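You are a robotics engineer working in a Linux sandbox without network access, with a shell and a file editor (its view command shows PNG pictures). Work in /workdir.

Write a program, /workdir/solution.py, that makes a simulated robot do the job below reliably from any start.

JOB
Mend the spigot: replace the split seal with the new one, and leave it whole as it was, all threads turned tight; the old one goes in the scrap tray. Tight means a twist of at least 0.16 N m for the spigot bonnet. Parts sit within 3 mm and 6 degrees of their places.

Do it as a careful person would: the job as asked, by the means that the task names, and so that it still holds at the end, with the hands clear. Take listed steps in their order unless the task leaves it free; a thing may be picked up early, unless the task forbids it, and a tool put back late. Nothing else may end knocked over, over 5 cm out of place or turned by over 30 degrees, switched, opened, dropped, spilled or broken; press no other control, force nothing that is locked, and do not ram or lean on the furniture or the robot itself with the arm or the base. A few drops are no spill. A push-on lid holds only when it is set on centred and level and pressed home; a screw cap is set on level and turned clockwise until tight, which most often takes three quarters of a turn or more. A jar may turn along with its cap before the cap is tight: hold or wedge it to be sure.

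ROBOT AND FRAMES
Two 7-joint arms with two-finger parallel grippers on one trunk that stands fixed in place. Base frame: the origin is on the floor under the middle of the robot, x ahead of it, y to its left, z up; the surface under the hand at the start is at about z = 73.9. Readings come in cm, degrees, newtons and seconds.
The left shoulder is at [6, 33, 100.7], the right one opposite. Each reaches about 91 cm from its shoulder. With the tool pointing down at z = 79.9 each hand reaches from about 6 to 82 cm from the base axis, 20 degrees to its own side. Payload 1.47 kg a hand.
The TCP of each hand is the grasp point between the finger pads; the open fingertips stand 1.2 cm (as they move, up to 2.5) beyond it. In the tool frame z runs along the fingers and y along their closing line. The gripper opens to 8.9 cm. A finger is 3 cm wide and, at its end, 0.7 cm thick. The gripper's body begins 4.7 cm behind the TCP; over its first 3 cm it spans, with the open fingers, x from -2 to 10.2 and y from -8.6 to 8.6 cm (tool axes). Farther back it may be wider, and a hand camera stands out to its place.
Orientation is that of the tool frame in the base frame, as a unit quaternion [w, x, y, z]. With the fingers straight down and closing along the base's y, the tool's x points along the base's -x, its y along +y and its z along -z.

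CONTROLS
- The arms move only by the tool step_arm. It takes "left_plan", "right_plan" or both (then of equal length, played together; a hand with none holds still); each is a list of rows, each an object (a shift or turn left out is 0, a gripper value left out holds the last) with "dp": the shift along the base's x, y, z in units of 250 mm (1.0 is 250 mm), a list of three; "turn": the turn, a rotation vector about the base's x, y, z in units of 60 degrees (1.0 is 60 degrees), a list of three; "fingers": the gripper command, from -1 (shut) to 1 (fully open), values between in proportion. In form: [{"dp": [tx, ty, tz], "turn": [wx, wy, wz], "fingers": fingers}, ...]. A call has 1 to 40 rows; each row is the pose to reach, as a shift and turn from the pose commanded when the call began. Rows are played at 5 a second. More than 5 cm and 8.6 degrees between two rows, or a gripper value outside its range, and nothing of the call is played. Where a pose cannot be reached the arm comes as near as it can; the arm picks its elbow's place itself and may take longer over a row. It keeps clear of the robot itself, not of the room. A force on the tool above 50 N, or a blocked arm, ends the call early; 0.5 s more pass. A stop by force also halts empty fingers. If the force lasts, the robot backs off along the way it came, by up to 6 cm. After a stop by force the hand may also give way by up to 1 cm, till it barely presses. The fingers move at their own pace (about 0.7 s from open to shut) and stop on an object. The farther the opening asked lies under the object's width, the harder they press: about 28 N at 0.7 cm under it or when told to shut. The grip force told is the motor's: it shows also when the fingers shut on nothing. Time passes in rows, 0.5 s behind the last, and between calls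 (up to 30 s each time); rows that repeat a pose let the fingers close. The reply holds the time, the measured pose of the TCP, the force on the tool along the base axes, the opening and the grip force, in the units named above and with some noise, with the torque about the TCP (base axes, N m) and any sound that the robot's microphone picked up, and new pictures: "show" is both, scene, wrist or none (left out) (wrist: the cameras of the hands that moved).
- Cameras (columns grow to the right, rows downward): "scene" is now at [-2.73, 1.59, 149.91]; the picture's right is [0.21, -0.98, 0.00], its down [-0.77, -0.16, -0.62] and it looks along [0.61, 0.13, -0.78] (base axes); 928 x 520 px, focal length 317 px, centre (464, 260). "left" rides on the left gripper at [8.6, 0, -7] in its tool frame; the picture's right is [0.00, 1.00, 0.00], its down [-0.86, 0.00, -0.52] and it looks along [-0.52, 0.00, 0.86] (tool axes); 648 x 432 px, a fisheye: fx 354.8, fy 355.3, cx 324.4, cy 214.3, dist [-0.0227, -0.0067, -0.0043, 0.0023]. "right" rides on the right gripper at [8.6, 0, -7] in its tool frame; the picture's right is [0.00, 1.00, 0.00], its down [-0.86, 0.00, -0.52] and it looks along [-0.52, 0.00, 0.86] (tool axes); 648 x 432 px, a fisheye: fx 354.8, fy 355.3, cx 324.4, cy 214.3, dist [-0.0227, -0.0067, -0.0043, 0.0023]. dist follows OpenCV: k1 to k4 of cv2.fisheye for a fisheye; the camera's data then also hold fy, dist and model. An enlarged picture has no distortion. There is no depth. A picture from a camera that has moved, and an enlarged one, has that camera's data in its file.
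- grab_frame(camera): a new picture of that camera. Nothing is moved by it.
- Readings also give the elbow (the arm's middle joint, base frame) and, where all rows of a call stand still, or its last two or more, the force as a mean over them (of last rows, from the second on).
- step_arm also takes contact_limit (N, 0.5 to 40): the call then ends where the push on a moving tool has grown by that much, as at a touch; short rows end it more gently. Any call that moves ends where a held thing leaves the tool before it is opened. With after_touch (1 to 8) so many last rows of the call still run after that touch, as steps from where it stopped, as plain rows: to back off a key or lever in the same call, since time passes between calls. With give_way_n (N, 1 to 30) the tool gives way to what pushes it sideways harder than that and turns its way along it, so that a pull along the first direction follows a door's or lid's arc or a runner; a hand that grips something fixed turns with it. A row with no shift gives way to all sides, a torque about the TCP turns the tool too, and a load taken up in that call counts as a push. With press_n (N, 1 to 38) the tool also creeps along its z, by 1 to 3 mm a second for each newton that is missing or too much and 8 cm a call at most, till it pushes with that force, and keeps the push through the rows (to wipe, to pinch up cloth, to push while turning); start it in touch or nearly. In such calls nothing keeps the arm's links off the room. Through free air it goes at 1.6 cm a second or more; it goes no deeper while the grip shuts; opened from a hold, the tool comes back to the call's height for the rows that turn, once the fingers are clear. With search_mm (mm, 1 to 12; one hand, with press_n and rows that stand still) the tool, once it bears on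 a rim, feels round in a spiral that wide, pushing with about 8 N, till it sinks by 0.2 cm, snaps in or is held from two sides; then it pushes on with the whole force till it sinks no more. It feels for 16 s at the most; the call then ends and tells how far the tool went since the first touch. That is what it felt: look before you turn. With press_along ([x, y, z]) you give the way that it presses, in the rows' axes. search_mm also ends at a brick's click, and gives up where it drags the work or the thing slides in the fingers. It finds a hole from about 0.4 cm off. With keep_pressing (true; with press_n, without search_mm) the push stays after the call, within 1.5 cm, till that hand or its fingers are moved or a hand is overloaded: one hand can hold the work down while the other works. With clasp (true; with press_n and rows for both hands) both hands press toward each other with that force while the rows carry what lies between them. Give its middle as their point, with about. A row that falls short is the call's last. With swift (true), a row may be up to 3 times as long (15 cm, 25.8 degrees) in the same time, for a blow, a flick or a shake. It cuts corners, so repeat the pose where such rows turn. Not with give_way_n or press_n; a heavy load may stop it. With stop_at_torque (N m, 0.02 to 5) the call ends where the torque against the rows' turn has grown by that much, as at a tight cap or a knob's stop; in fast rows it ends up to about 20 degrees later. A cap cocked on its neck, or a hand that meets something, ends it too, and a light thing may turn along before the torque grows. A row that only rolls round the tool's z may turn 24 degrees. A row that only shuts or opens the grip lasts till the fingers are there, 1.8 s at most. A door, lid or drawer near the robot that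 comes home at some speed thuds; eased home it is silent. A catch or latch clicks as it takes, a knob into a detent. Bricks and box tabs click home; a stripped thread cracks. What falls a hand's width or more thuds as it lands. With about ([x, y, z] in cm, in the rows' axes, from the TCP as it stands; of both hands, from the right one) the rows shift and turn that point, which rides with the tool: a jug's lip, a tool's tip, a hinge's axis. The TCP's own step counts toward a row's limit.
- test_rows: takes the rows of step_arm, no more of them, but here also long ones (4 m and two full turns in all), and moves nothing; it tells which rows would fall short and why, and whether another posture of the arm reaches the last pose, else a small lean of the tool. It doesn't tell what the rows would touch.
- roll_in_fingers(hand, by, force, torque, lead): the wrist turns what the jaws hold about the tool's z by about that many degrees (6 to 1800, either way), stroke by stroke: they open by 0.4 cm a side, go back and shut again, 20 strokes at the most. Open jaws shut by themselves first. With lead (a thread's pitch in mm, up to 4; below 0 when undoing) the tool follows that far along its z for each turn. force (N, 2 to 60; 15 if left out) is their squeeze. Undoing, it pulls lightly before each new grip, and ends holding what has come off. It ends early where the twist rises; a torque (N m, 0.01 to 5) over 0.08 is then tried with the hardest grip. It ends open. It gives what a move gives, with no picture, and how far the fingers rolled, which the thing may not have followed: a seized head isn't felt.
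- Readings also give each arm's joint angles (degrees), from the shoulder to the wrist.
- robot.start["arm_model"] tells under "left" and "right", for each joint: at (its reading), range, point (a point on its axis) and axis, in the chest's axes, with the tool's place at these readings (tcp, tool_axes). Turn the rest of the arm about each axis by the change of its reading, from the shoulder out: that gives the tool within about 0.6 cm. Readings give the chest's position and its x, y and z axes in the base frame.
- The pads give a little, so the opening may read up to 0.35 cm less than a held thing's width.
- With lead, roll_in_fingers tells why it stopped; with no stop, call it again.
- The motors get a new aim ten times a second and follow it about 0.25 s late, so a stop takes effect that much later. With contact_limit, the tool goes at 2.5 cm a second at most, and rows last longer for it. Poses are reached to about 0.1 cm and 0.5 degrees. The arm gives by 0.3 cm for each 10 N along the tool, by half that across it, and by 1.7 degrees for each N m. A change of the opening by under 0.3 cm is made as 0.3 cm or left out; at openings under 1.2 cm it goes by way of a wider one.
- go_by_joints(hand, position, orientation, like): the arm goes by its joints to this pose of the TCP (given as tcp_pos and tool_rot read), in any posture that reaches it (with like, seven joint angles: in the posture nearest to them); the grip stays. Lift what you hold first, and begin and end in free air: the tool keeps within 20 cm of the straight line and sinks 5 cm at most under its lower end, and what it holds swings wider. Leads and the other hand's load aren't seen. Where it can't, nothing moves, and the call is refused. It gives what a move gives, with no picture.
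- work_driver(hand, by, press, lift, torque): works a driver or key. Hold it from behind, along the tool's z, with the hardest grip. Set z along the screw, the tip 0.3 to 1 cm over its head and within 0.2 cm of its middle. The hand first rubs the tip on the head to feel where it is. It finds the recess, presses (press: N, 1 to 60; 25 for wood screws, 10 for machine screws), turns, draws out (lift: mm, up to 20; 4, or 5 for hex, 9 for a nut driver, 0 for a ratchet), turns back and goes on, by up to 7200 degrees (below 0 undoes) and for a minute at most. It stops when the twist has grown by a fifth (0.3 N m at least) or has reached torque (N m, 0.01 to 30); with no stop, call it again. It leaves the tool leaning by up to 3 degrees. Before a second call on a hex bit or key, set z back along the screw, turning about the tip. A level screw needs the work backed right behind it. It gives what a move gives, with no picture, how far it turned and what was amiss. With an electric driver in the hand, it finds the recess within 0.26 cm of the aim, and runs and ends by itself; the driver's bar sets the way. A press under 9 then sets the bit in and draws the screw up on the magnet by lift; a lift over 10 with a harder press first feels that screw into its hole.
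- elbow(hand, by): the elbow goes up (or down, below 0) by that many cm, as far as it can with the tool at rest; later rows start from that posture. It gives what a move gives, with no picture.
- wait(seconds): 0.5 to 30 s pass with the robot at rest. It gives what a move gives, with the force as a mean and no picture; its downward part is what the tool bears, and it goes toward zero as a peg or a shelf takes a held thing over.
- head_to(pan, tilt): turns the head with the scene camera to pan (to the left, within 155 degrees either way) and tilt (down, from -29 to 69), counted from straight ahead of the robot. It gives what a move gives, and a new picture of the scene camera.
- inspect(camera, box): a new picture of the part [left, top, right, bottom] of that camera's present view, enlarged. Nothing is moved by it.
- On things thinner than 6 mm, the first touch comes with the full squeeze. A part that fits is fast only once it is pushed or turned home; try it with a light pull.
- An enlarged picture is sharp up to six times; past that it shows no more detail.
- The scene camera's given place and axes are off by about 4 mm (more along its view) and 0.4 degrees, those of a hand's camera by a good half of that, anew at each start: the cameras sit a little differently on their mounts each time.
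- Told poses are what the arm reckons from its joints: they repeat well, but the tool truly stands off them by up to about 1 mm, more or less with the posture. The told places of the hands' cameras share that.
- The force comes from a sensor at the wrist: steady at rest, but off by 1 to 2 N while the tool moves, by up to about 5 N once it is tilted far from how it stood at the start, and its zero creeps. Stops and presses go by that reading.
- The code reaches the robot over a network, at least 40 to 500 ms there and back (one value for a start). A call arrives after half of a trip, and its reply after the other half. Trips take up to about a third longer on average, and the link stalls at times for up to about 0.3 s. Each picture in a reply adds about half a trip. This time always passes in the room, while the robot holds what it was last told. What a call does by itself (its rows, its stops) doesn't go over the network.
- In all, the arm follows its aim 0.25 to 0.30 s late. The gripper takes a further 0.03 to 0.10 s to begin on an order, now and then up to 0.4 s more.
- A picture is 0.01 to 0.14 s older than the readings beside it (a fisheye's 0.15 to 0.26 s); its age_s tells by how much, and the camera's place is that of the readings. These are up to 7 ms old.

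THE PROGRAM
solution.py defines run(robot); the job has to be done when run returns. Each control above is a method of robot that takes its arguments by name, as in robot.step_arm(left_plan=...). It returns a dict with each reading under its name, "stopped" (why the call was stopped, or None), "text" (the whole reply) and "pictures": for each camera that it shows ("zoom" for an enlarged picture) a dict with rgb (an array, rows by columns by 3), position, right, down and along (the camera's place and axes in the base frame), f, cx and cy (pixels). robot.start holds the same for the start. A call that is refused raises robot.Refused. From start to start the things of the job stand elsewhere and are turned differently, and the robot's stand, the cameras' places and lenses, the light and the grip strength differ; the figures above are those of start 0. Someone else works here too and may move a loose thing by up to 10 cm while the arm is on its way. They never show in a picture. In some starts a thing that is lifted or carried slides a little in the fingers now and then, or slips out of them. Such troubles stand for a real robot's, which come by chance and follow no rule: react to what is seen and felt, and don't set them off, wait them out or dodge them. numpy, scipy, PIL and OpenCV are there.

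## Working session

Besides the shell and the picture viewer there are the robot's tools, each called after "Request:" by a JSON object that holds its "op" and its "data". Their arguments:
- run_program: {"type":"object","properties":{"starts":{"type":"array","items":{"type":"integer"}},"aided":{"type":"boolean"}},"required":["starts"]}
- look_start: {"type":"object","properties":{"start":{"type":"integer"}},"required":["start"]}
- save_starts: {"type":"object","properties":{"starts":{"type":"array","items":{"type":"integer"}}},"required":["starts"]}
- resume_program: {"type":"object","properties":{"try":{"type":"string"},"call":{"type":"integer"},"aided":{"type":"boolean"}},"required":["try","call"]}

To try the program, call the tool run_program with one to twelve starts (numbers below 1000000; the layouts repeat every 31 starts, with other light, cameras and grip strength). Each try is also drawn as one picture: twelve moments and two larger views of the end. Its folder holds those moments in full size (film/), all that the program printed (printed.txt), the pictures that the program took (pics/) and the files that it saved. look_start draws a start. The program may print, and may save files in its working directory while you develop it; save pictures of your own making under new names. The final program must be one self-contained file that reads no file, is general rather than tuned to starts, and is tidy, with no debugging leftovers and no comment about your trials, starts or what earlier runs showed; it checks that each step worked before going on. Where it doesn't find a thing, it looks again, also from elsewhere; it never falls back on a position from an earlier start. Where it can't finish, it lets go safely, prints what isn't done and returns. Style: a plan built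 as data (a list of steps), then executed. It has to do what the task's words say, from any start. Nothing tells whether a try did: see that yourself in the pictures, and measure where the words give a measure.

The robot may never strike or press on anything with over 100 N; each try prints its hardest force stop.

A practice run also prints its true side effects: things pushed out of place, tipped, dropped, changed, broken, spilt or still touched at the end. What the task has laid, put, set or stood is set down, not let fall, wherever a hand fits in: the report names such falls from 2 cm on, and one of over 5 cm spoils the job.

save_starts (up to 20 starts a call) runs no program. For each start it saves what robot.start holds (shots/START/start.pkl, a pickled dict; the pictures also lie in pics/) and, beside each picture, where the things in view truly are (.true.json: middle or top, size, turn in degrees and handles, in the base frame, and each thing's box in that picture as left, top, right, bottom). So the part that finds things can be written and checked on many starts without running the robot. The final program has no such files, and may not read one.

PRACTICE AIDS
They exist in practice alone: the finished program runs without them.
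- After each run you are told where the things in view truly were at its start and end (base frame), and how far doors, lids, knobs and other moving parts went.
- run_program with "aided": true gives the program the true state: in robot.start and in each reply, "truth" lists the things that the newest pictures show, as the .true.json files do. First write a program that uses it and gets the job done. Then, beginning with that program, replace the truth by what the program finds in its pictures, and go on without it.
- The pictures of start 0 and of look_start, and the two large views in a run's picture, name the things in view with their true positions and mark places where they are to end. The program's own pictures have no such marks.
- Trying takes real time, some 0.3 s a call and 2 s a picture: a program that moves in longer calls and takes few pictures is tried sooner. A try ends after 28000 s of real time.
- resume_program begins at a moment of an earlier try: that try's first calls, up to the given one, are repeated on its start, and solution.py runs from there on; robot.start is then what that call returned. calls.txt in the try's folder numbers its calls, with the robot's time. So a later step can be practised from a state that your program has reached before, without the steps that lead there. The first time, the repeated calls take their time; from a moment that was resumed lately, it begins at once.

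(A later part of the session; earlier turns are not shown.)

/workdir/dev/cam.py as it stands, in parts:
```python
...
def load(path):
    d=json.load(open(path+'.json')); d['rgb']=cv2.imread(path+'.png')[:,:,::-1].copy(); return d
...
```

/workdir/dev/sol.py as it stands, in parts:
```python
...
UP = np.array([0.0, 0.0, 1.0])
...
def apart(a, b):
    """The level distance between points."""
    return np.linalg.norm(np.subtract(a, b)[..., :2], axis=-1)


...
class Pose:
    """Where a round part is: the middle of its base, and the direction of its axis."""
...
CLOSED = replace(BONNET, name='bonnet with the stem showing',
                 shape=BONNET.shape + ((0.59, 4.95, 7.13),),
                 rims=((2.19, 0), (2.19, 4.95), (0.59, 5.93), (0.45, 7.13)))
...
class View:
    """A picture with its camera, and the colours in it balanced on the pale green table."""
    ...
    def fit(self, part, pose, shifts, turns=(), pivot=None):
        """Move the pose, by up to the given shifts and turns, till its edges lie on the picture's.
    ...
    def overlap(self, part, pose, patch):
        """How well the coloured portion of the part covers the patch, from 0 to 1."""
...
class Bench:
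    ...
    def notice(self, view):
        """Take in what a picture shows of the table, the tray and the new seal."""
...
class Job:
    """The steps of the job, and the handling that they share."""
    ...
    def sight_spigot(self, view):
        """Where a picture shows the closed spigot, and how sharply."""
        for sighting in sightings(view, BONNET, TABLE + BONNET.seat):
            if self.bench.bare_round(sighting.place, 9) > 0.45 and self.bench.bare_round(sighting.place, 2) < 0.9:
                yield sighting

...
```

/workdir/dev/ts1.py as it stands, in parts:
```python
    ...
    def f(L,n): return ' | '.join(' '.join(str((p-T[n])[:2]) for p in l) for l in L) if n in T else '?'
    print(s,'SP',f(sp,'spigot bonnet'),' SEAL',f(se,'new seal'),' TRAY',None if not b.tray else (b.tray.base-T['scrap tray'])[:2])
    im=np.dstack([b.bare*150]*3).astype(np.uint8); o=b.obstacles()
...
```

```bash
cd /workdir && sed -n 80,200p dev/a1.py; ls runs | tail -20; cat runs/013_start5/log.txt | cut -c1-220 | sed -n 1,90p
```

```text
    h.go(S+[-14,8,104],yaw=10,show='wrist')
    g.tag='calib'
    for yaw in (20,110,200,290):
        h.go(S+[0,0,93],yaw=yaw,opening=8.9,hold=2,show='wrist')
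    h.go(S+[0,0,93],yaw=W)
    h.go(S+[0,0,85.3],opening=7,pace=2); h.fingers(0); g.held='spigot bonnet'
    for k in range(4):
        r=g.call('roll_in_fingers',hand='left',by=-1800,force=30,lead=-3)
        if r['stopped']: break
    assert 'come off' in (r['stopped'] or ''), 'not off'
    def chk(r):
        assert 'left the tool' not in (r['stopped'] or '') and h.read('opening')>1.0, 'LOST %s at call %d'%(g.held,g.n)
    def carry(p,yaw=W,**k):
        g.tag='held'; r=h.go(p,yaw=yaw,show='wrist',**k)
        if 'left the tool' in (r['stopped'] or ''):
            g.tag='lost'; g.call('wait',seconds=2); g.call('grab_frame',camera='left'); log(g.T[g.held]); p=g.at(g.held)
            if p[2]>70:
                h.go([*h.pos[:2],95],opening=8.9)
                for yaw in (40,130): h.go([p[0],p[1],95],yaw=yaw); h.go([p[0],p[1],89 if np.linalg.norm(p[:2]-S[:2])>14 else 93],yaw=yaw,show='wrist')
            assert False,'LOST %s %s'%(g.held,g.T[g.held])
        chk(r)
    def down(xy,z,yaw=W,lean=0):
        carry([*xy,z+1.5],yaw,lean=lean)
        r=h.go([*xy,z-0.7],yaw=yaw,lean=lean,pace=0.2,contact_limit=3); chk(r); assert r['stopped'],'no touch'
        h.fingers(h.read('opening')+2.5); g.held=None; g.tag='put'
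        h.go(h.pos+[0,0,10],yaw=yaw,lean=lean,show='wrist')
    def pick(name,z,op):
        g.tag='pick'
        h.go([*h.pos[:2],93])
        for k in range(3):
            p=g.at(name); assert np.linalg.norm(p[:2]-h.shoulder[:2])<69.5,'far'
            assert g.T[name]['tilt']<10,'lying'
            yaw=W if abs(p[1]-S[1]-8)>9 or name!='new seal' else 20
            if k==0: h.go([p[0],p[1],93],yaw=yaw,opening=op)
            h.go([p[0],p[1],z+6],yaw=yaw,opening=op,show='wrist')
            if np.linalg.norm(g.at(name)-p)>0.3: log('MOVED early',name,p,g.at(name)); continue
            h.go([p[0],p[1],z],pace=2,show='wrist')
            if np.linalg.norm(g.at(name)-p)>0.3: log('MOVED late',name,p,g.at(name)); h.go(h.pos+[0,0,6]); continue
            break
        h.fingers(0); g.held=name
        carry([*h.pos[:2],93],yaw)
    carry([*S[:2],93.3],None,pace=1.5)
    A=S+[-12,19,0]; B=S+[-2,27,0]
    carry(A+[0,0,93]); down(A[:2],77.4)
    h.go(S+[0,0,93],yaw=W,opening=5); g.tag='stem'; h.go(S+[0,0,87.5],pace=2,show='wrist'); h.fingers(0); g.held='spigot stem'
    carry(S+[0,0,91],pace=1); carry(B+[0,0,91]); down(B[:2],78.7)
    h.go(S+[0,0,91],yaw=W,opening=4.5); g.tag='old'; h.go(S+[0,0,85.7],pace=2,show='wrist'); h.fingers(0); g.held='split seal'
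    chk(h.go(S+[0,0,86.5],pace=0.3,hold=2))
    carry(S+[0,0,91],pace=1)
    g.call('grab_frame',camera='scene')
    for k in range(2):
        p=g.at('scrap tray'); d=np.linalg.norm(p[:2]-h.shoulder[:2]); far=d>67
        yaw,lean=(h.bearing(p)+180,22) if far else (h.bearing(p)+180,0)
        carry([p[0],p[1],90],yaw,lean=lean)
    if far: p=p+1.9*np.array([np.cos(np.radians(yaw)),np.sin(np.radians(yaw)),0])
    down(p[:2],79.5,yaw,lean)
    h.go([*h.pos[:2],93],yaw=yaw,lean=lean); h.go(S+[-8,0,93],yaw=W); g.call('grab_frame',camera='scene')
    pick('new seal',79.1,4.5)
    carry(S+[0,0,93]); carry(S+[0,0,88.8],pace=2)
    h.go(S+[0,0,87],yaw=W,pace=0.3,contact_limit=3)
    g.call('step_arm',left_plan=[{}]*15,press_n=18); g.call('step_arm',left_plan=[{}]*5,press_n=25)
    h.fingers(4); g.held=None; g.tag='seated'; h.go(S+[0,0,90],yaw=W); h.go(S+[0,0,90],yaw=W,show='wrist'); log(g.T['new seal'])
    h.fingers(0); h.go(S+[0,0,86],pace=0.3,contact_limit=10); h.go(S+[0,0,90]); log(g.T['new seal'])
    pick('spigot stem',78.7,4.5)
    carry(S+[0,0,93]); carry(S+[0,0,89.8],pace=2)
    chk(h.go(S+[0,0,87],yaw=W,pace=0.2,contact_limit=4))
    h.fingers(4); g.held=None; g.tag='seated'; h.go(S+[0,0,93],show='wrist'); log(g.T['spigot stem'])
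    pick('spigot bonnet',77.4,7)
    carry(S+[0,0,93.3])
    chk(h.go(S+[0,0,85],yaw=W,pace=0.3,contact_limit=4)); log(g.T['spigot bonnet'])
    for k in range(4):
        r=g.call('roll_in_fingers',hand='left',by=1800,force=30,lead=3,torque=0.25)
        if r['stopped']: break
    g.held=None; g.tag='end'; h.go(S+[0,0,93],opening=8.9,show='wrist'); log(g.T['spigot bonnet'])
    print('done')
006_start0
007_start0
008_start0
009_start0
010_start0
011_start0
012_start0
013_start1
013_start11
013_start13
013_start16
013_start2
013_start23
013_start3
013_start4
013_start5
013_start6
013_start8
013_start9
014_start8
1 step_arm t=2.3 p=[34.33, 18.83, 115.26] yaw=0.0 F=[-0.1, 0.3, 0.0] T=0.0 o=8.88 g=0 j=[60, -32, -22, 113, -11, 97, -140] 
2 step_arm t=4.3 p=[29.97, 38.0, 112.0] yaw=29.9 F=[0.3, 0.1, 0.2] T=0.0 o=8.88 g=0 j=[41, -54, -27, 126, -22, 103, -131] 
3 head_to t=5.6 p=[29.97, 38.0, 112.0] yaw=29.8 F=[0.1, 0.2, -0.2] T=0.0 o=8.88 g=0 j=[41, -54, -26, 126, -22, 103, -131] 
4 step_arm t=8.8 p=[46.04, 7.97, 103.94] yaw=10.4 F=[-0.5, -0.1, 0.2] T=0.01 o=8.88 g=0 j=[60, -2, -28, 107, -1, 75, -137] 
5 step_arm t=11.1 p=[60.01, 0.04, 93.04] yaw=19.6 F=[0.1, 0.0, 0.1] T=-0.01 o=8.88 g=0 j=[50, 37, -28, 74, 17, 73, -138] 
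6 step_arm t=14.9 p=[59.98, -0.05, 93.0] yaw=110.0 F=[-0.6, 0.1, 0.2] T=-0.01 o=8.88 g=0 j=[60, 42, -44, 74, 28, 75, -54] 
7 step_arm t=18.6 p=[60.02, 0.05, 93.03] yaw=200.3 F=[-0.4, 0.6, 0.3] T=0.0 o=8.88 g=0 j=[67, 48, -58, 74, 40, 79, 31] 
8 step_arm t=22.4 p=[59.94, 0.04, 92.95] yaw=290.0 F=[-0.1, 0.1, -0.3] T=0.0 o=8.88 g=0 j=[71, 55, -70, 73, 51, 85, 116] 
9 step_arm t=27.4 p=[60.03, 0.01, 93.03] yaw=136.1 F=[-0.4, 0.6, 0.3] T=0.0 o=8.88 g=0 j=[62, 44, -48, 74, 32, 76, -29] 
10 step_arm t=29.6 p=[60.06, -0.06, 93.05] yaw=90.0 F=[-0.6, 0.2, 0.3] T=0.0 o=8.88 g=0 j=[58, 41, -40, 74, 26, 74, -72] 
11 step_arm t=31.4 p=[60.0, 0.06, 85.22] yaw=90.2 F=[-0.5, -0.1, -0.1] T=0.0 o=6.99 g=0 j=[58, 44, -37, 81, 28, 64, -74] 
12 step_arm t=33.1 p=[60.01, 0.08, 85.35] yaw=90.1 F=[-0.7, 0.7, 2.5] T=-0.02 o=4.40 g=28 j=[58, 44, -38, 81, 29, 64, -75] 
13 roll_in_fingers t=94.9 p=[59.99, 0.01, 86.02] yaw=330.7 F=[-0.2, 0.0, -0.1] T=0.0 o=6.47 g=0 j=[60, 46, -42, 80, 31, 66, 165] HELD [-0.02 -0.01  1.02] tilt 0 {'fingers rolled': -781.0, 'strokes': 6}
14 roll_in_fingers t=126.8 p=[60.03, -0.04, 86.86] yaw=321.0 F=[0.0, 0.1, -0.5] T=0.0 o=4.40 g=28 j=[54, 42, -32, 80, 23, 65, 160] HELD [0.04 0.01 1.06] tilt 0 {'stopped': 'it has come off its thread and is still held', 
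15 step_arm t=128.8 p=[60.01, -0.03, 93.29] yaw=321.0 F=[-0.1, 0.4, -0.3] T=0.0 o=4.40 g=28 j=[53, 38, -33, 74, 20, 74, 161] HELD [0.02 0.02 0.99] tilt 0 
16 step_arm t=133.7 p=[51.67, 13.12, 93.06] yaw=161.6 F=[-0.3, 0.2, -0.5] T=0.0 o=4.40 g=28 j=[37, 8, -14, 114, 2, 59, 3] HELD [0.04 0.01 1.06] tilt 1 
17 step_arm t=136.5 p=[48.0, 19.04, 93.0] yaw=90.3 F=[-0.6, 0.2, -0.4] T=0.0 o=4.40 g=28 j=[32, -3, -14, 126, -1, 56, -71] HELD [ 0.04 -0.    1.  ] tilt 0 
18 step_arm t=138.5 p=[47.99, 19.03, 78.87] yaw=89.8 F=[-0.8, 0.1, -0.5] T=0.0 o=4.40 g=27 j=[35, 13, -16, 134, 7, 33, -77] HELD [ 0.03 -0.01  1.07] tilt 0 
19 step_arm t=141.3 p=[48.04, 18.9, 77.53] yaw=89.8 F=[-0.6, 0.3, -0.1] T=0.0 o=4.40 g=28 j=[35, 16, -16, 134, 8, 31, -77] HELD [0.   0.04 1.03] tilt 0 {'stopped': "stopped in row 9 (left hand): the force on the tool cha
20 step_arm t=142.9 p=[48.05, 18.9, 77.53] yaw=89.8 F=[-0.3, 0.4, -0.1] T=0.0 o=6.88 g=0 j=[35, 16, -16, 134, 8, 31, -77] HELD [0.   0.05 1.03] tilt 0 
21 step_arm t=144.5 p=[47.95, 18.94, 87.49] yaw=89.8 F=[-0.6, -0.3, -0.1] T=0.0 o=6.88 g=0 j=[36, 2, -17, 131, 1, 47, -72] 
22 step_arm t=147.0 p=[60.04, -0.02, 93.02] yaw=89.8 F=[-0.3, 0.3, -0.4] T=-0.01 o=5.00 g=0 j=[40, 35, -12, 76, 7, 70, -63] 
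23 step_arm t=148.6 p=[60.01, 0.09, 87.49] yaw=89.8 F=[-0.8, 0.0, 0.1] T=0.0 o=5.00 g=0 j=[39, 37, -11, 81, 7, 63, -63] 
24 step_arm t=150.6 p=[60.0, 0.06, 87.52] yaw=90.0 F=[-0.2, 0.0, -0.1] T=0.01 o=1.81 g=28 j=[39, 37, -11, 80, 8, 63, -63] 
25 step_arm t=152.4 p=[59.98, -0.01, 91.0] yaw=90.0 F=[0.0, -0.3, -0.1] T=-0.01 o=1.81 g=28 j=[39, 36, -11, 77, 7, 68, -62] HELD [ 0.09 -0.02  1.6 ] tilt 0 
26 step_arm t=154.9 p=[57.99, 27.02, 91.02] yaw=90.2 F=[-0.6, 0.2, -0.3] T=0.01 o=1.81 g=28 j=[25, 14, -20, 110, 6, 57, -87] HELD [ 0.12 -0.01  1.62] tilt 0 
27 step_arm t=156.7 p=[58.03, 27.0, 80.15] yaw=90.2 F=[-0.5, 0.1, -0.2] T=0.01 o=1.81 g=27 j=[23, 24, -17, 115, 10, 42, -90] HELD [0.1  0.03 1.55] tilt 0 
28 step_arm t=159.7 p=[58.07, 26.94, 78.69] yaw=90.2 F=[-0.3, 0.3, 0.0] T=0.01 o=1.81 g=28 j=[22, 26, -16, 116, 11, 40, -91] HELD [ 0.14 -0.03  1.59] tilt 0 {'stopped': "stopped in row 10 (left hand): the force on the to
29 step_arm t=161.3 p=[58.07, 26.94, 78.69] yaw=90.2 F=[-0.3, 0.2, -0.5] T=0.01 o=4.29 g=0 j=[22, 26, -16, 116, 11, 40, -91] HELD [ 0.14 -0.03  1.59] tilt 0 
30 step_arm t=162.9 p=[57.99, 26.97, 88.71] yaw=89.7 F=[-0.1, -0.3, -0.6] T=-0.01 o=4.29 g=0 j=[23, 16, -17, 112, 6, 53, -88] 
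31 step_arm t=165.6 p=[59.96, -0.04, 90.96] yaw=89.7 F=[-0.2, -0.1, -0.4] T=0.0 o=4.55 g=0 j=[38, 36, -9, 77, 6, 68, -62] 
32 step_arm t=167.2 p=[60.11, 0.0, 85.66] yaw=90.2 F=[-0.3, -0.2, -0.4] T=-0.02 o=4.55 g=0 j=[38, 38, -9, 82, 6, 60, -62] 
33 step_arm t=169.2 p=[60.07, -0.01, 85.71] yaw=90.2 F=[-2.2, 0.1, 0.3] T=-0.03 o=1.55 g=28 j=[38, 38, -9, 82, 6, 60, -62] 
34 step_arm t=170.9 p=[59.96, 0.07, 85.85] yaw=90.2 F=[2.5, -3.3, -9.7] T=-0.01 o=1.52 g=28 j=[38, 38, -9, 82, 6, 60, -62] HELD [-0.03  0.07  3.15] tilt 1 
SHORT [60.   0.  86.5] [5.996e+01 7.000e-02 8.585e+01]
35 step_arm t=173.2 p=[60.04, -0.02, 91.65] yaw=89.7 F=[-0.3, 0.1, -0.5] T=-0.01 o=1.55 g=28 j=[37, 35, -8, 77, 5, 69, -62] HELD [0.08 0.03 3.25] tilt 4 
SHORT [60.  0. 91.] [ 6.004e+01 -2.000e-02  9.165e+01]
36 grab_frame t=173.2 p=[60.04, -0.02, 91.65] yaw=89.7 F=[-0.3, 0.1, -0.5] T=-0.01 o=1.55 g=28 j=[37, 35, -8, 77, 5, 69, -62] HELD [0.08 0.03 3.25] tilt 4 
37 step_arm t=176.2 p=[44.17, -1.37, 89.95] yaw=138.1 F=[-0.3, 0.0, -0.9] T=-0.01 o=1.55 g=28 j=[56, 13, -15, 113, 4, 55, -3] HELD [ 0.05 -0.01  3.25] tilt 3 
38 step_arm t=177.5 p=[44.25, -1.47, 90.05] yaw=138.1 F=[-0.4, -0.5, -0.6] T=-0.01 o=1.55 g=28 j=[56, 13, -15, 113, 4, 54, -3] HELD [ 0.04 -0.    3.25] tilt 4 
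39 step_arm t=179.3 p=[44.16, -1.34, 81.0] yaw=138.1 F=[-0.2, -0.2, -0.8] T=-0.01 o=1.55 g=28 j=[54, 21, -13, 118, 7, 42, -5] HELD [0.07 0.02 3.2 ] tilt 3 
40 step_arm t=182.2 p=[44.22, -1.37, 79.57] yaw=138.1 F=[-0.5, 0.0, -0.3] T=-0.01 o=1.52 g=28 j=[54, 23, -12, 118, 7, 40, -5] HELD [ 0.08 -0.03  3.27] tilt 3 {'stopped': "stopped in row 10 (left hand): the force on the t
41 step_arm t=183.8 p=[44.22, -1.38, 79.57] yaw=138.1 F=[-0.7, 0.0, -0.4] T=-0.01 o=4.00 g=0 j=[54, 23, -12, 118, 7, 40, -5] HELD [ 0.08 -0.03  3.27] tilt 0 
42 step_arm t=185.4 p=[44.23, -1.4, 89.57] yaw=138.1 F=[-0.9, 0.3, -0.5] T=-0.01 o=4.00 g=0 j=[54, 13, -13, 113, 4, 54, -2] 
43 step_arm t=186.8 p=[44.29, -1.4, 93.06] yaw=137.5 F=[-0.4, 0.0, -0.4] T=-0.01 o=4.00 g=0 j=[54, 11, -13, 110, 3, 59, -3] 
44 step_arm t=189.0 p=[51.97, 0.01, 92.95] yaw=90.1 F=[-0.8, 0.0, -0.4] T=0.0 o=4.00 g=0 j=[43, 20, -9, 97, 3, 63, -56] 
45 grab_frame t=189.0 p=[51.97, 0.01, 92.95] yaw=90.1 F=[-0.8, 0.0, -0.4] T=0.0 o=4.00 g=0 j=[43, 20, -9, 97, 3, 63, -56] 
46 step_arm t=190.6 p=[51.98, 0.02, 92.98] yaw=90.2 F=[-0.6, -0.2, -0.3] T=-0.02 o=4.00 g=0 j=[43, 20, -9, 97, 4, 63, -56] 
47 step_arm t=193.4 p=[62.68, 10.56, 93.0] yaw=20.1 F=[-0.5, -0.1, -0.3] T=-0.02 o=4.51 g=0 j=[24, 29, -3, 84, 2, 67, -139] 
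48 step_arm t=194.8 p=[62.68, 10.64, 85.09] yaw=19.7 F=[-0.4, -0.5, -0.5] T=-0.01 o=4.51 g=0 j=[23, 33, -2, 90, 2, 56, -140] 
49 step_arm t=196.6 p=[62.64, 10.6, 79.13] yaw=19.7 F=[-0.5, -0.2, -0.5] T=-0.01 o=4.51 g=0 j=[24, 39, -3, 92, 2, 50, -140] 
50 step_arm t=198.5 p=[62.64, 10.6, 79.15] yaw=19.7 F=[-0.3, -0.3, -0.5] T=-0.01 o=1.52 g=28 j=[24, 39, -4, 92, 2, 50, -140] 
51 step_arm t=200.3 p=[62.66, 10.55, 93.0] yaw=20.1 F=[-0.4, -0.2, -0.4] T=0.0 o=1.52 g=28 j=[23, 29, -2, 84, 1, 67, -139] HELD [-0.03 -0.06  3.2 ] tilt 0 
52 step_arm t=203.3 p=[60.02, 0.01, 93.0] yaw=89.9 F=[-0.7, 0.0, -0.4] T=-0.02 o=1.52 g=28 j=[40, 35, -12, 75, 7, 71, -63] HELD [-0.08  0.02  3.3 ] tilt 0 
53 step_arm t=205.1 p=[60.05, 0.04, 88.78] yaw=89.9 F=[-0.8, -0.1, -0.5] T=0.0 o=1.52 g=28 j=[40, 37, -12, 79, 8, 65, -63] HELD [-0.05  0.05  3.28] tilt 0 
54 step_arm t=207.4 p=[60.06, -0.04, 87.38] yaw=90.4 F=[1.0, -0.9, -2.5] T=0.0 o=1.52 g=28 j=[40, 37, -11, 81, 8, 62, -63] HELD [-0.05  0.06  3.28] tilt 0 {'stopped': "stopped in row 7 (left hand): the force on the tool 
55 step_arm t=211.2 p=[60.11, -0.09, 85.74] yaw=90.4 F=[-8.1, 5.6, 17.0] T=-0.02 o=1.52 g=28 j=[39, 38, -11, 82, 8, 60, -63] HELD [-0.11  0.02  3.24] tilt 0 
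56 step_arm t=213.0 p=[60.12, -0.09, 85.71] yaw=90.4 F=[-12.2, 7.9, 24.7] T=-0.02 o=1.52 g=27 j=[39, 38, -11, 82, 8, 60, -63] HELD [-0.12  0.04  3.21] tilt 0 
57 step_arm t=215.1 p=[60.19, -0.12, 85.63] yaw=90.3 F=[-0.7, 0.0, -0.4] T=0.0 o=4.00 g=0 j=[39, 38, -10, 82, 8, 60, -63] HELD [-0.15  0.09  3.13] tilt 0 
58 step_arm t=216.4 p=[59.87, 0.08, 88.32] yaw=90.3 F=[-0.8, 0.2, -0.4] T=-0.01 o=4.00 g=0 j=[39, 36, -11, 81, 7, 64, -62] 
SHORT [60.  0. 90.] [5.987e+01 8.000e-02 8.832e+01]
59 step_arm t=217.7 p=[60.03, -0.04, 90.01] yaw=89.8 F=[-0.7, 0.0, 0.0] T=0.0 o=4.00 g=0 j=[39, 36, -10, 78, 7, 66, -62] 
{'name': 'new seal', 'centre': [60.1, 0.0, 82.5], 'size': [2.6, 2.6, 3.8], 'yaw': -148.0, 'tilt': 0, 'foot_top_z': [80.6, 84.4]}
60 step_arm t=219.6 p=[60.03, -0.04, 90.02] yaw=89.8 F=[-0.7, -0.2, -0.3] T=0.0 o=0.00 g=22 j=[39, 36, -10, 78, 7, 66, -62] 
61 step_arm t=223.3 p=[59.95, -0.02, 86.87] yaw=89.8 F=[-0.7, 0.1, 0.6] T=-0.01 o=0.00 g=22 j=[39, 37, -10, 81, 7, 62, -62] {'stopped': "stopped in row 14 (left hand): the force on the tool changed by as much as was aske
62 step_arm t=224.6 p=[59.96, 0.04, 90.01] yaw=89.8 F=[-0.7, -0.1, -0.5] T=-0.02 o=0.00 g=23 j=[38, 36, -10, 79, 6, 66, -62] 
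{'name': 'new seal', 'centre': [60.1, 0.0, 82.5], 'size': [2.6, 2.6, 3.8], 'yaw': -148.0, 'tilt': 0, 'foot_top_z': [80.6, 84.4]}
63 step_arm t=225.8 p=[60.0, 0.06, 93.01] yaw=89.8 F=[0.0, 0.2, -0.2] T=-0.01 o=0.00 g=22 j=[38, 34, -10, 76, 6, 70, -62] 
64 step_arm t=228.2 p=[58.06, 26.85, 92.95] yaw=90.0 F=[-0.5, 0.2, -0.2] T=-0.03 o=4.44 g=0 j=[21, 13, -16, 108, 4, 60, -86] 
65 step_arm t=229.8 p=[58.16, 26.7, 84.71] yaw=89.8 F=[-0.6, 0.1, -0.1] T=-0.02 o=4.44 g=0 j=[23, 20, -17, 113, 8, 48, -89] 
66 step_arm t=231.8 p=[58.09, 26.84, 78.69] yaw=89.8 F=[-0.3, 0.1, -0.4] T=-0.02 o=4.44 g=0 j=[21, 26, -15, 116, 10, 39, -91] 
67 step_arm t=233.7 p=[58.09, 26.83, 78.68] yaw=89.8 F=[-0.3, -0.2, -0.1] T=-0.02 o=1.81 g=28 j=[21, 26, -15, 116, 10, 39, -91] 
68 step_arm t=235.5 p=[58.06, 26.89, 93.02] yaw=89.8 F=[0.0, -0.1, -0.7] T=-0.01 o=1.81 g=28 j=[22, 12, -16, 108, 4, 60, -86] HELD [-0.01 -0.03  1.62] tilt 0 
69 step_arm t=238.1 p=[60.05, -0.06, 92.96] yaw=90.1 F=[-0.7, -0.3, -0.5] T=-0.01 o=1.81 g=28 j=[38, 35, -9, 74, 5, 71, -61] HELD [0.05 0.04 1.56] tilt 1 
70 step_arm t=239.7 p=[59.93, -0.0, 89.78] yaw=90.2 F=[-0.3, 0.1, -0.4] T=0.0 o=1.81 g=28 j=[38, 36, -9, 79, 6, 66, -62] HELD [-0.    0.03  1.58] tilt 0 
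71 step_arm t=243.5 p=[60.04, 0.0, 87.48] yaw=90.2 F=[0.1, 0.0, -0.3] T=-0.01 o=1.81 g=28 j=[37, 37, -8, 81, 6, 63, -62] HELD [-0.    0.04  1.58] tilt 0 {'stopped': "stopped in row 14 (left hand): the force on the tool c
72 step_arm t=245.1 p=[60.04, 0.0, 87.48] yaw=90.2 F=[0.0, -0.2, -0.5] T=-0.02 o=3.96 g=0 j=[37, 37, -8, 81, 6, 63, -62] HELD [-0.    0.04  1.58] tilt 0 
73 step_arm t=246.5 p=[59.97, 0.02, 93.0] yaw=90.1 F=[0.0, -0.2, -0.1] T=-0.01 o=3.96 g=0 j=[37, 34, -8, 75, 5, 71, -61] 
{'name': 'spigot stem', 'centre': [60.0, 0.0, 85.9], 'size': [2.4, 2.4, 6.2], 'yaw': -90.0, 'tilt': 0, 'foot_top_z': [82.8, 89.0]}
74 step_arm t=247.8 p=[59.97, 0.02, 92.99] yaw=90.1 F=[-0.1, 0.0, -0.5] T=-0.02 o=3.96 g=0 j=[37, 35, -8, 75, 5, 71, -61] 
75 step_arm t=250.1 p=[47.95, 18.91, 92.99] yaw=90.2 F=[0.2, -0.4, -0.4] T=-0.01 o=6.96 g=0 j=[31, -3, -12, 126, -1, 56, -71] 
76 step_arm t=251.7 p=[48.08, 18.92, 83.41] yaw=90.0 F=[-0.4, 0.1, -0.7] T=0.0 o=6.96 g=0 j=[30, 7, -11, 133, 2, 40, -73] 
77 step_arm t=253.6 p=[47.98, 18.88, 77.44] yaw=90.0 F=[-0.3, -0.2, -0.5] T=-0.02 o=6.96 g=0 j=[32, 15, -13, 134, 7, 31, -76] 
78 step_arm t=255.6 p=[47.98, 18.87, 77.46] yaw=90.0 F=[-0.2, -0.2, -0.3] T=-0.02 o=4.40 g=28 j=[32, 15, -13, 134, 7, 31, -76] 
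79 step_arm t=257.4 p=[47.93, 18.88, 92.99] yaw=90.0 F=[-0.3, 0.1, -0.4] T=-0.01 o=4.40 g=28 j=[32, -3, -13, 126, -1, 56, -71] HELD [-0.02  0.03  0.99] tilt 0 
80 step_arm t=259.9 p=[59.99, -0.01, 93.25] yaw=89.7 F=[-0.3, 0.1, -0.7] T=-0.02 o=4.40 g=28 j=[38, 35, -9, 75, 5, 71, -62] HELD [-0.01 -0.01  1.05] tilt 0 
81 step_arm t=264.9 p=[60.02, -0.05, 87.33] yaw=89.7 F=[-0.3, -0.1, -0.4] T=0.0 o=4.40 g=28 j=[37, 37, -8, 81, 5, 62, -62] HELD [-0.05  0.02  1.03] tilt 0 
82 step_arm t=266.7 p=[60.03, -0.02, 86.29] yaw=90.2 F=[-0.7, 0.6, -0.5] T=0.0 o=4.40 g=28 j=[37, 38, -8, 82, 5, 61, -61] HELD [-0.02  0.03  0.99] tilt 0 {'stopped': "stopped in row 5 (left hand): the force on the tool c
{'name': 'spigot bonnet', 'centre': [60.0, 0.0, 85.3], 'size': [4.4, 4.4, 5.0], 'yaw': 92.0, 'tilt': 0, 'foot_top_z': [82.8, 87.8]}
83 roll_in_fingers t=331.1 p=[59.97, 0.02, 85.55] yaw=-20.4 F=[-0.1, 0.0, -0.8] T=-0.01 o=6.47 g=0 j=[8, 42, 33, 82, -25, 63, -155] HELD [-0.02 -0.02  1.15] tilt 0 {'fingers rolled': 1010.0, 'strokes': 7}
```

```bash
cd /workdir && sed -i "s/None if not b.tray else (b.tray.base-T\['scrap tray'\])\[:2\]/None if not b.tray else (b.tray.base-T.get('scrap tray',0))[:2]/" dev/ts1.py && python dev/ts1.py
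```

```text
0 SP [-23.2  46.4] [0.8 0.4] | [ 0.2 -0. ] | [ 0.4 -0.2] [-21.4  54.7]  SEAL [0.6 0.3] | [-0.2 -0.1] | [-0.1 -0.2]  TRAY [ 0.1 -0.4]
1 SP [-23.6  45.4] [ 0.4 -1.1] |  | [-0.9 -0.1] [-23.3  44.1]  SEAL [ 0.2 -1.1] | [-0.1 -0.6] | [-1.  0.]  TRAY [67.3 -9.6]
2 SP [-23.2  46.5] [-0.   0.7] | [-0.8  0.9] | [ 0.1 -0.2]  SEAL [-0.2  0.9] | [-0.3  0. ] | [-0.2 -0. ]  TRAY [77.4 -2.6]
3 SP [0.6 0.4] | [-0.1 -0.4] | [ 0.2 -0.1]  SEAL [0.5 0.6] | [-0.2 -0.5] | [ 0. -0.]  TRAY [ 0.2 -0.2]
4 SP [-22.4  46.7] [1.8 0.8] |  | [ 0.2 -0.2]  SEAL [1.4 0.8] | [-0.3 -0.1] | [-0.2 -0.2]  TRAY [ 0.2 -0.6]
5 SP [ 0.5 -0.4] | [0.2 0.1] | [0.2 0.3] [-20.6  54.2]  SEAL [ 0.4 -0.3] | [-0.1  0.2] | [0.2 0.1]  TRAY [ 0.4 -0.1]
6 SP [-24.1  44.6] [-1.1 -0.8] | [-0.5 -0.1] | [-0.   0.4] [-21.4  52.3]  SEAL [-1.  -0.6] | [-0.2 -0.5] | [-0.1  0.3]  TRAY [0.3 0.1]
7 SP [-23.5  47. ] [-0.6  0.7] |  | [-0.2 -0.3] [-20.5  53.7]  SEAL [-0.7  0.9] | [-0.1 -0.1] | [-0.6 -0.2]  TRAY [-0.2 -0.4]
8 SP [-23.5  44.6] [-0.4 -0.2] | [-0.  -0.2] | [0.1 0. ]  SEAL [-0.6  0.1] | [-0.2 -0.1] | [-0.4  0.2]  TRAY [-0.  -0.1]
9 SP [1.2 0.2] |  | [-0.3 -0.1]  SEAL [0.9 0.3] | [-0.1 -0.1] | [-0.4  0.1]  TRAY [ 65.7 -11.5]
10 SP [-23.4  46.7] [-0.3  0.3] |  | [ 0.3 -0.2] [-21.6  54.8]  SEAL [-0.6  0.3] | [-0.1 -0. ] | [-0.2 -0.1]  TRAY [ 0.2 -0.3]
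11 SP [-22.2  47.5] [0.9 0.3] | [-2.1 -1.7] | [21.7  7.2] [-0.  0.] [-20.4  53.9]  SEAL [0.5 0.4] | [-0.5 -0.4] | [-0.2  0.1]  TRAY [-0.2 -0.2]
12 SP [-23.7  45.6] [0.1 0.1] | [-1.5  0.1] | [ 0.3 -0.4]  SEAL [-0.2  0.1] | [-0.3 -0.1] | [-0.2 -0.1]  TRAY [-0.  -0.3]
13 SP [ 0.8 -0.3] | [23.6 -5.7] [-1.2 -1.1] | [23.5 -4.7] [ 0.1 -0.1] [-20.5  51.9]  SEAL [ 0.5 -0.2] | [-0.4 -0. ] | [-0.1  0.1]  TRAY [ 60.1 -26. ]
14 SP [-21.5  54.3] [0.9 0.7] | [ 0.1 -0.3] | [0.1 0. ] [-19.9  53.2]  SEAL [0.7 0.8] | [-0.1 -0.4] | [-0.2  0.2]  TRAY [-0.4 -0.3]
15 SP [-24.   45.5] [-0.8 -0.2] [ 9.7 -8.8] | [-0.7 -0.5] | [-0.4  0.6]  SEAL [-1.  -0.1] | [-0.3  0.1] |   TRAY [ 63.8 -10.9]
16 SP [-23.   46.7] [1.2 0.4] |  | [ 0.  -0.1] [-22.7  52.2] [-22.6  45.2]  SEAL [0.6 0.4] | [-0.1 -0.1] | [-0.4 -0.1]  TRAY [55.   9.9]
17 SP [0.7 0.7] | [24.2 -7.8] [-0.1 -0.5] | [24.  -6.3] [-0.1 -0.1]  SEAL [0.5 0.6] | [-0.2 -0.5] | [-0.2 -0.1]  TRAY [ 61.4 -15.4]
18 SP [-22.9  46.6] [0.3 0.1] |  | [ 0.4 -0.1]  SEAL [0.  0.2] | [-0.   0.1] | [-0.4  0.1]  TRAY [ 0.3 -0.2]
19 SP [-23.2  47.3] [0.1 0.8] | [-1.2  0.7] | [-1.2  1.6] [-20.6  52. ]  SEAL [0.  0.9] | [-0.4 -0.2] | [-0.2  0.7]  TRAY [-0.1  0.6]
20 SP [0.5 0.4] | [ 0.2 -0.1] | [ 0.6 -0. ] [-19.7  52.9]  SEAL [0.4 0.3] | [-0.  -0.2] | [ 0.3 -0.1]  TRAY [ 0.2 -0.4]
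21 SP [ 1.4 -0.1] | [ 0.3 -0.1] | [ 0.3 -0. ] [-18.9  59.5] [-18.9  52.8]  SEAL [ 1.2 -0.1] | [ 0.1 -0.3] | [-0.  0.]  TRAY [ 0.3 -0.2]
22 SP [-0.3  0.3] | [-0.3 -0.1] | [-0.1  0. ] [-20.2  50.5]  SEAL [-0.7  0.5] | [-0.1 -0.3] | [-0.5 -0. ]  TRAY [-0.1 -0.2]
23 SP [ 0.2 -0.3] | [-0.3 -0.1] | [ 0.3 -0.1]  SEAL [ 0.1 -0.2] | [-0.2 -0.1] | [-0.1 -0.1]  TRAY [ 0.2 -0.5]
24 SP [0.3 0.5] | [-0.1 -0.1] | [-0.1 -0.1]  SEAL [0.2 0.8] | [-0.4  0.1] | [-0.3 -0. ]  TRAY [-0.  -0.5]
25 SP [-22.8  45.4] [ 0.7 -0.4] |  | [-0.6  0.4]  SEAL [ 0.5 -0.4] | [-0.1 -0. ] | [-0.7  0.1]  TRAY [ 69.3 -12.6]
26 SP [-0.8 -0.9] [18.  -9.4] | [ 0.6 -0.1] | [ 0.  -0.4]  SEAL [-0.8 -0.8] | [ 0.4 -0.3] | [-0.3 -0.3]  TRAY [-0.2 -0.9]
27 SP [-24.3  46.7] [-1.3  0.7] [23.4  1.8] |  | [23.2  2.3] [-0.5  0.8]  SEAL [-1.3  0.8] | [-0.1 -0. ] | [-0.2  0.6]  TRAY [63.3 -4.8]
28 SP [-23.2  44.9] [-0.3 -0.7] | [-1.   0.6] | [ 0.1 -0.4]  SEAL [-0.4 -0.6] | [-0.2 -0.2] | [-0.3 -0.4]  TRAY [-0.2 -0.7]
29 SP [-23.  47.] [0.3 0.5] | [-0.4  0.6] | [ 0.  -0.1] [-20.2  59. ] [-20.3  52.3]  SEAL [0.  0.3] | [-0.3 -0.1] | [-0.2 -0.1]  TRAY [-0.1 -0.5]
30 SP [-23.1  45.6] [ 0.5 -0.2] | [0.3 0. ] | [ 0.2 -0.2]  SEAL [ 0.4 -0.2] | [0. 0.] | [-0.1 -0.1]  TRAY [ 0.1 -0.3]
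```

```bash
cd /workdir && python - <<'E'
import json,glob
for s in (1,2,9):
    for f in sorted(glob.glob(f'shots/{s}/pics/*.true.json')):
        print(s,f.split('/')[-1],[(t['name'],t.get('centre')) for t in json.load(open(f))['things']])
E
cat > dev/ts2.py <<'E'
import sys,time,pickle,json,glob; sys.path.insert(0,'dev')
from sol import *
np.set_printoptions(precision=1,suppress=True,linewidth=200)
class R: pass
for s in range(31):
    r=R(); r.start=pickle.load(open(f'shots/{s}/start.pkl','rb')); T={}
    for f in glob.glob(f'shots/{s}/pics/*.true.json'):
        for t in json.load(open(f))['things']: T[t['name']]=np.array(t.get('centre',[0,0,0]))
    j=Job(r); V=[View(p) for p in r.start['pictures'].values()]; b=j.bench
    for v in V: b.notice(v)
    out=''
    for v in V:
        for x in j.sight_spigot(v):
            p,sh=v.fit(CLOSED,Pose(x.place,UP),1.0*np.eye(3)[:2])
            ov=v.overlap(CLOSED,p,x.patch)
            out+=' %s%.2f/%.2f/%.2f'%('T' if apart(x.place,T['spigot bonnet'])<3.5 else 'F',sh,ov,x.misfit)
        out+=' |'
    print(s,out)
E
python dev/ts2.py
```

```text
1 000_left.true.json [('new seal', [61.2, 2.2, 75.9]), ('spigot stem', [70.0, 10.0, 85.9]), ('spigot bonnet', [70.0, 10.0, 84.4]), ('scrap', None)]
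1 000_right.true.json [('new seal', [61.2, 2.2, 75.9]), ('spigot stem', [70.0, 10.0, 85.9]), ('spigot bonnet', [70.0, 10.0, 84.4]), ('scrap', None)]
1 000_scene.true.json [('new seal', [61.2, 2.2, 75.9]), ('spigot stem', [70.0, 10.0, 85.9]), ('spigot bonnet', [70.0, 10.0, 84.4]), ('scrap', None)]
2 000_left.true.json [('new seal', [63.1, 1.4, 75.9]), ('spigot stem', [65.0, 15.0, 85.9]), ('spigot bonnet', [65.0, 15.0, 84.4]), ('scrap', None)]
2 000_right.true.json [('new seal', [63.1, 1.4, 75.9]), ('spigot stem', [65.0, 15.0, 85.9]), ('spigot bonnet', [65.0, 15.0, 84.4]), ('scrap', None)]
2 000_scene.true.json [('new seal', [63.1, 1.4, 75.9]), ('spigot stem', [65.0, 15.0, 85.9]), ('spigot bonnet', [65.0, 15.0, 84.4]), ('scrap', None)]
9 000_left.true.json [('new seal', [51.2, -2.4, 75.9]), ('spigot stem', [65.0, 5.0, 85.9]), ('spigot bonnet', [65.0, 5.0, 84.4]), ('scrap', None)]
9 000_right.true.json [('new seal', [51.2, -2.4, 75.9]), ('spigot stem', [65.0, 5.0, 85.9]), ('spigot bonnet', [65.0, 5.0, 84.4]), ('scrap', None)]
9 000_scene.true.json [('new seal', [51.2, -2.4, 75.9]), ('spigot stem', [65.0, 5.0, 85.9]), ('spigot bonnet', [65.0, 5.0, 84.4]), ('scrap', None)]
0  F0.60/0.51/0.30 T0.80/0.90/0.04 | T0.79/0.93/0.08 | T0.80/0.93/0.07 F0.57/0.52/0.06 |
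1  F0.59/0.52/0.28 T0.80/0.91/0.05 | | T0.81/0.94/0.05 F0.53/0.44/0.37 |
2  F0.54/0.52/0.27 T0.81/0.93/0.05 | T0.41/0.41/0.38 | T0.80/0.96/0.05 |
3  T0.78/0.93/0.07 | T0.80/0.95/0.04 | T0.76/0.93/0.05 |
4  F0.59/0.51/0.28 T0.79/0.92/0.08 | | T0.81/0.96/0.07 |
5  T0.79/0.92/0.06 | T0.77/0.95/0.06 | T0.69/0.86/0.05 F0.54/0.46/0.34 |
6  F0.55/0.49/0.32 T0.77/0.91/0.04 | T0.59/0.70/0.10 | T0.78/0.95/0.06 F0.50/0.55/0.10 |
7  F0.52/0.51/0.28 T0.81/0.93/0.03 | | T0.79/0.95/0.04 F0.59/0.60/0.04 |
8  F0.56/0.50/0.27 T0.83/0.95/0.06 | T0.76/0.95/0.07 | T0.77/0.96/0.04 |
9  T0.81/0.93/0.06 | | T0.77/0.93/0.06 |
10  F0.52/0.53/0.27 T0.79/0.94/0.07 | | T0.80/0.95/0.08 F0.50/0.47/0.09 |
11  F0.52/0.49/0.27 T0.79/0.94/0.05 | T0.45/0.50/0.23 | F0.56/0.40/0.39 T0.77/0.94/0.05 F0.53/0.65/0.02 |
12  F0.54/0.53/0.26 T0.82/0.94/0.08 | T0.48/0.42/0.24 | T0.73/0.87/0.13 |
13  T0.79/0.92/0.05 | F0.53/0.40/0.39 T0.43/0.63/0.16 | F0.53/0.39/0.40 T0.80/0.96/0.05 F0.50/0.62/0.17 |
14  F0.55/0.52/0.27 T0.80/0.92/0.05 | T0.81/0.94/0.07 | T0.77/0.93/0.07 F0.50/0.68/0.12 |
15  F0.55/0.52/0.27 T0.82/0.93/0.05 F0.45/0.29/0.53 | T0.53/0.73/0.07 | T0.55/0.75/0.03 |
16  F0.59/0.52/0.28 T0.78/0.91/0.09 | | T0.79/0.92/0.09 F0.53/0.46/0.34 F0.52/0.45/0.36 |
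17  T0.80/0.95/0.03 | F0.52/0.39/0.42 T0.75/0.92/0.05 | F0.50/0.38/0.42 T0.81/0.95/0.04 |
18  F0.53/0.53/0.26 T0.78/0.89/0.07 | | T0.78/0.95/0.07 |
19  F0.53/0.52/0.28 T0.79/0.92/0.05 | T0.45/0.38/0.43 | T0.33/0.49/0.24 F0.45/0.42/0.38 |
20  T0.77/0.92/0.05 | T0.77/0.91/0.07 | T0.75/0.93/0.05 F0.54/0.44/0.32 |
21  T0.76/0.94/0.05 | T0.78/0.93/0.07 | T0.79/0.94/0.03 F0.52/0.57/0.39 F0.63/0.47/0.33 |
22  T0.80/0.90/0.05 | T0.68/0.85/0.02 | T0.75/0.94/0.04 F0.44/0.54/0.46 |
23  T0.81/0.92/0.04 | T0.67/0.87/0.04 | T0.75/0.94/0.04 |
24  T0.80/0.93/0.05 | T0.79/0.95/0.05 | T0.78/0.96/0.03 |
25  F0.52/0.52/0.28 T0.78/0.94/0.05 | | T0.73/0.93/0.04 |
26  T0.81/0.93/0.04 F0.67/0.41/0.39 | T0.81/0.92/0.05 | T0.79/0.94/0.05 |
27  F0.56/0.50/0.28 T0.82/0.92/0.03 F0.53/0.40/0.45 | | F0.55/0.38/0.43 T0.64/0.86/0.01 |
28  F0.50/0.51/0.28 T0.77/0.93/0.04 | T0.41/0.36/0.42 | T0.79/0.94/0.08 |
29  F0.53/0.51/0.27 T0.82/0.93/0.05 | T0.56/0.65/0.11 | T0.78/0.95/0.05 F0.47/0.55/0.38 F0.53/0.46/0.35 |
30  F0.52/0.51/0.28 T0.78/0.89/0.07 | T0.76/0.93/0.05 | T0.80/0.93/0.08 |
```

```bash
cd /workdir && python - <<'E'
import json,glob
for s in (0,1,2,9,13,15,16,17,25,27):
    f=sorted(glob.glob(f'shots/{s}/pics/*.true.json'))[-1]
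    print(s,[t for t in json.load(open(f))['things'] if 'scrap' in t['name']])
E
grep -n "scrap" runs/013_start2/log.txt | head -3; ls runs/013_start2; cat runs/013_start2/printed.txt | head
```

```text
0 [{'name': 'scrap', 'top': [50.7, -4.1, 74.4], 'size': [10.4, 7.9], 'yaw': 83.0}, {'name': 'scrap tray', 'centre': [50.7, -4.1, 75.1], 'size': [11.0, 8.5, 2.2], 'yaw': 83.0, 'tilt': 0, 'foot_top_z': [74.0, 76.2], 'box': [500, 264, 544, 299]}]
1 [{'name': 'scrap', 'top': [67.2, -9.2, 74.4], 'size': [10.4, 7.9], 'yaw': -86.0}]
2 [{'name': 'scrap', 'top': [77.4, -2.6, 74.4], 'size': [10.4, 7.9], 'yaw': -82.0}]
9 [{'name': 'scrap', 'top': [66.0, -11.4, 74.4], 'size': [10.4, 7.9], 'yaw': 35.0}]
13 [{'name': 'scrap', 'top': [60.1, -25.6, 74.4], 'size': [10.4, 7.9], 'yaw': 74.0}]
15 [{'name': 'scrap', 'top': [63.4, -10.7, 74.4], 'size': [10.4, 7.9], 'yaw': -88.0}]
16 [{'name': 'scrap', 'top': [55.0, 10.2, 74.4], 'size': [10.4, 7.9], 'yaw': -97.0}]
17 [{'name': 'scrap', 'top': [61.5, -15.1, 74.4], 'size': [10.4, 7.9], 'yaw': -33.0}]
25 [{'name': 'scrap', 'top': [69.8, -13.0, 74.4], 'size': [10.4, 7.9], 'yaw': -83.0}]
27 [{'name': 'scrap', 'top': [63.3, -5.4, 74.4], 'size': [10.4, 7.9], 'yaw': 117.0}]
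calls.txt
film
film.png
log.txt
pics
pics.pkl
printed.txt
solution.py
FAIL LOST spigot stem {'name': 'spigot stem', 'centre': [75.2, 33.3, 75.0], 'size': [2.4, 2.4, 6.2], 'yaw': -43.0, 'tilt': 98, 'foot_top_z': [73.2, 76.9]}
```

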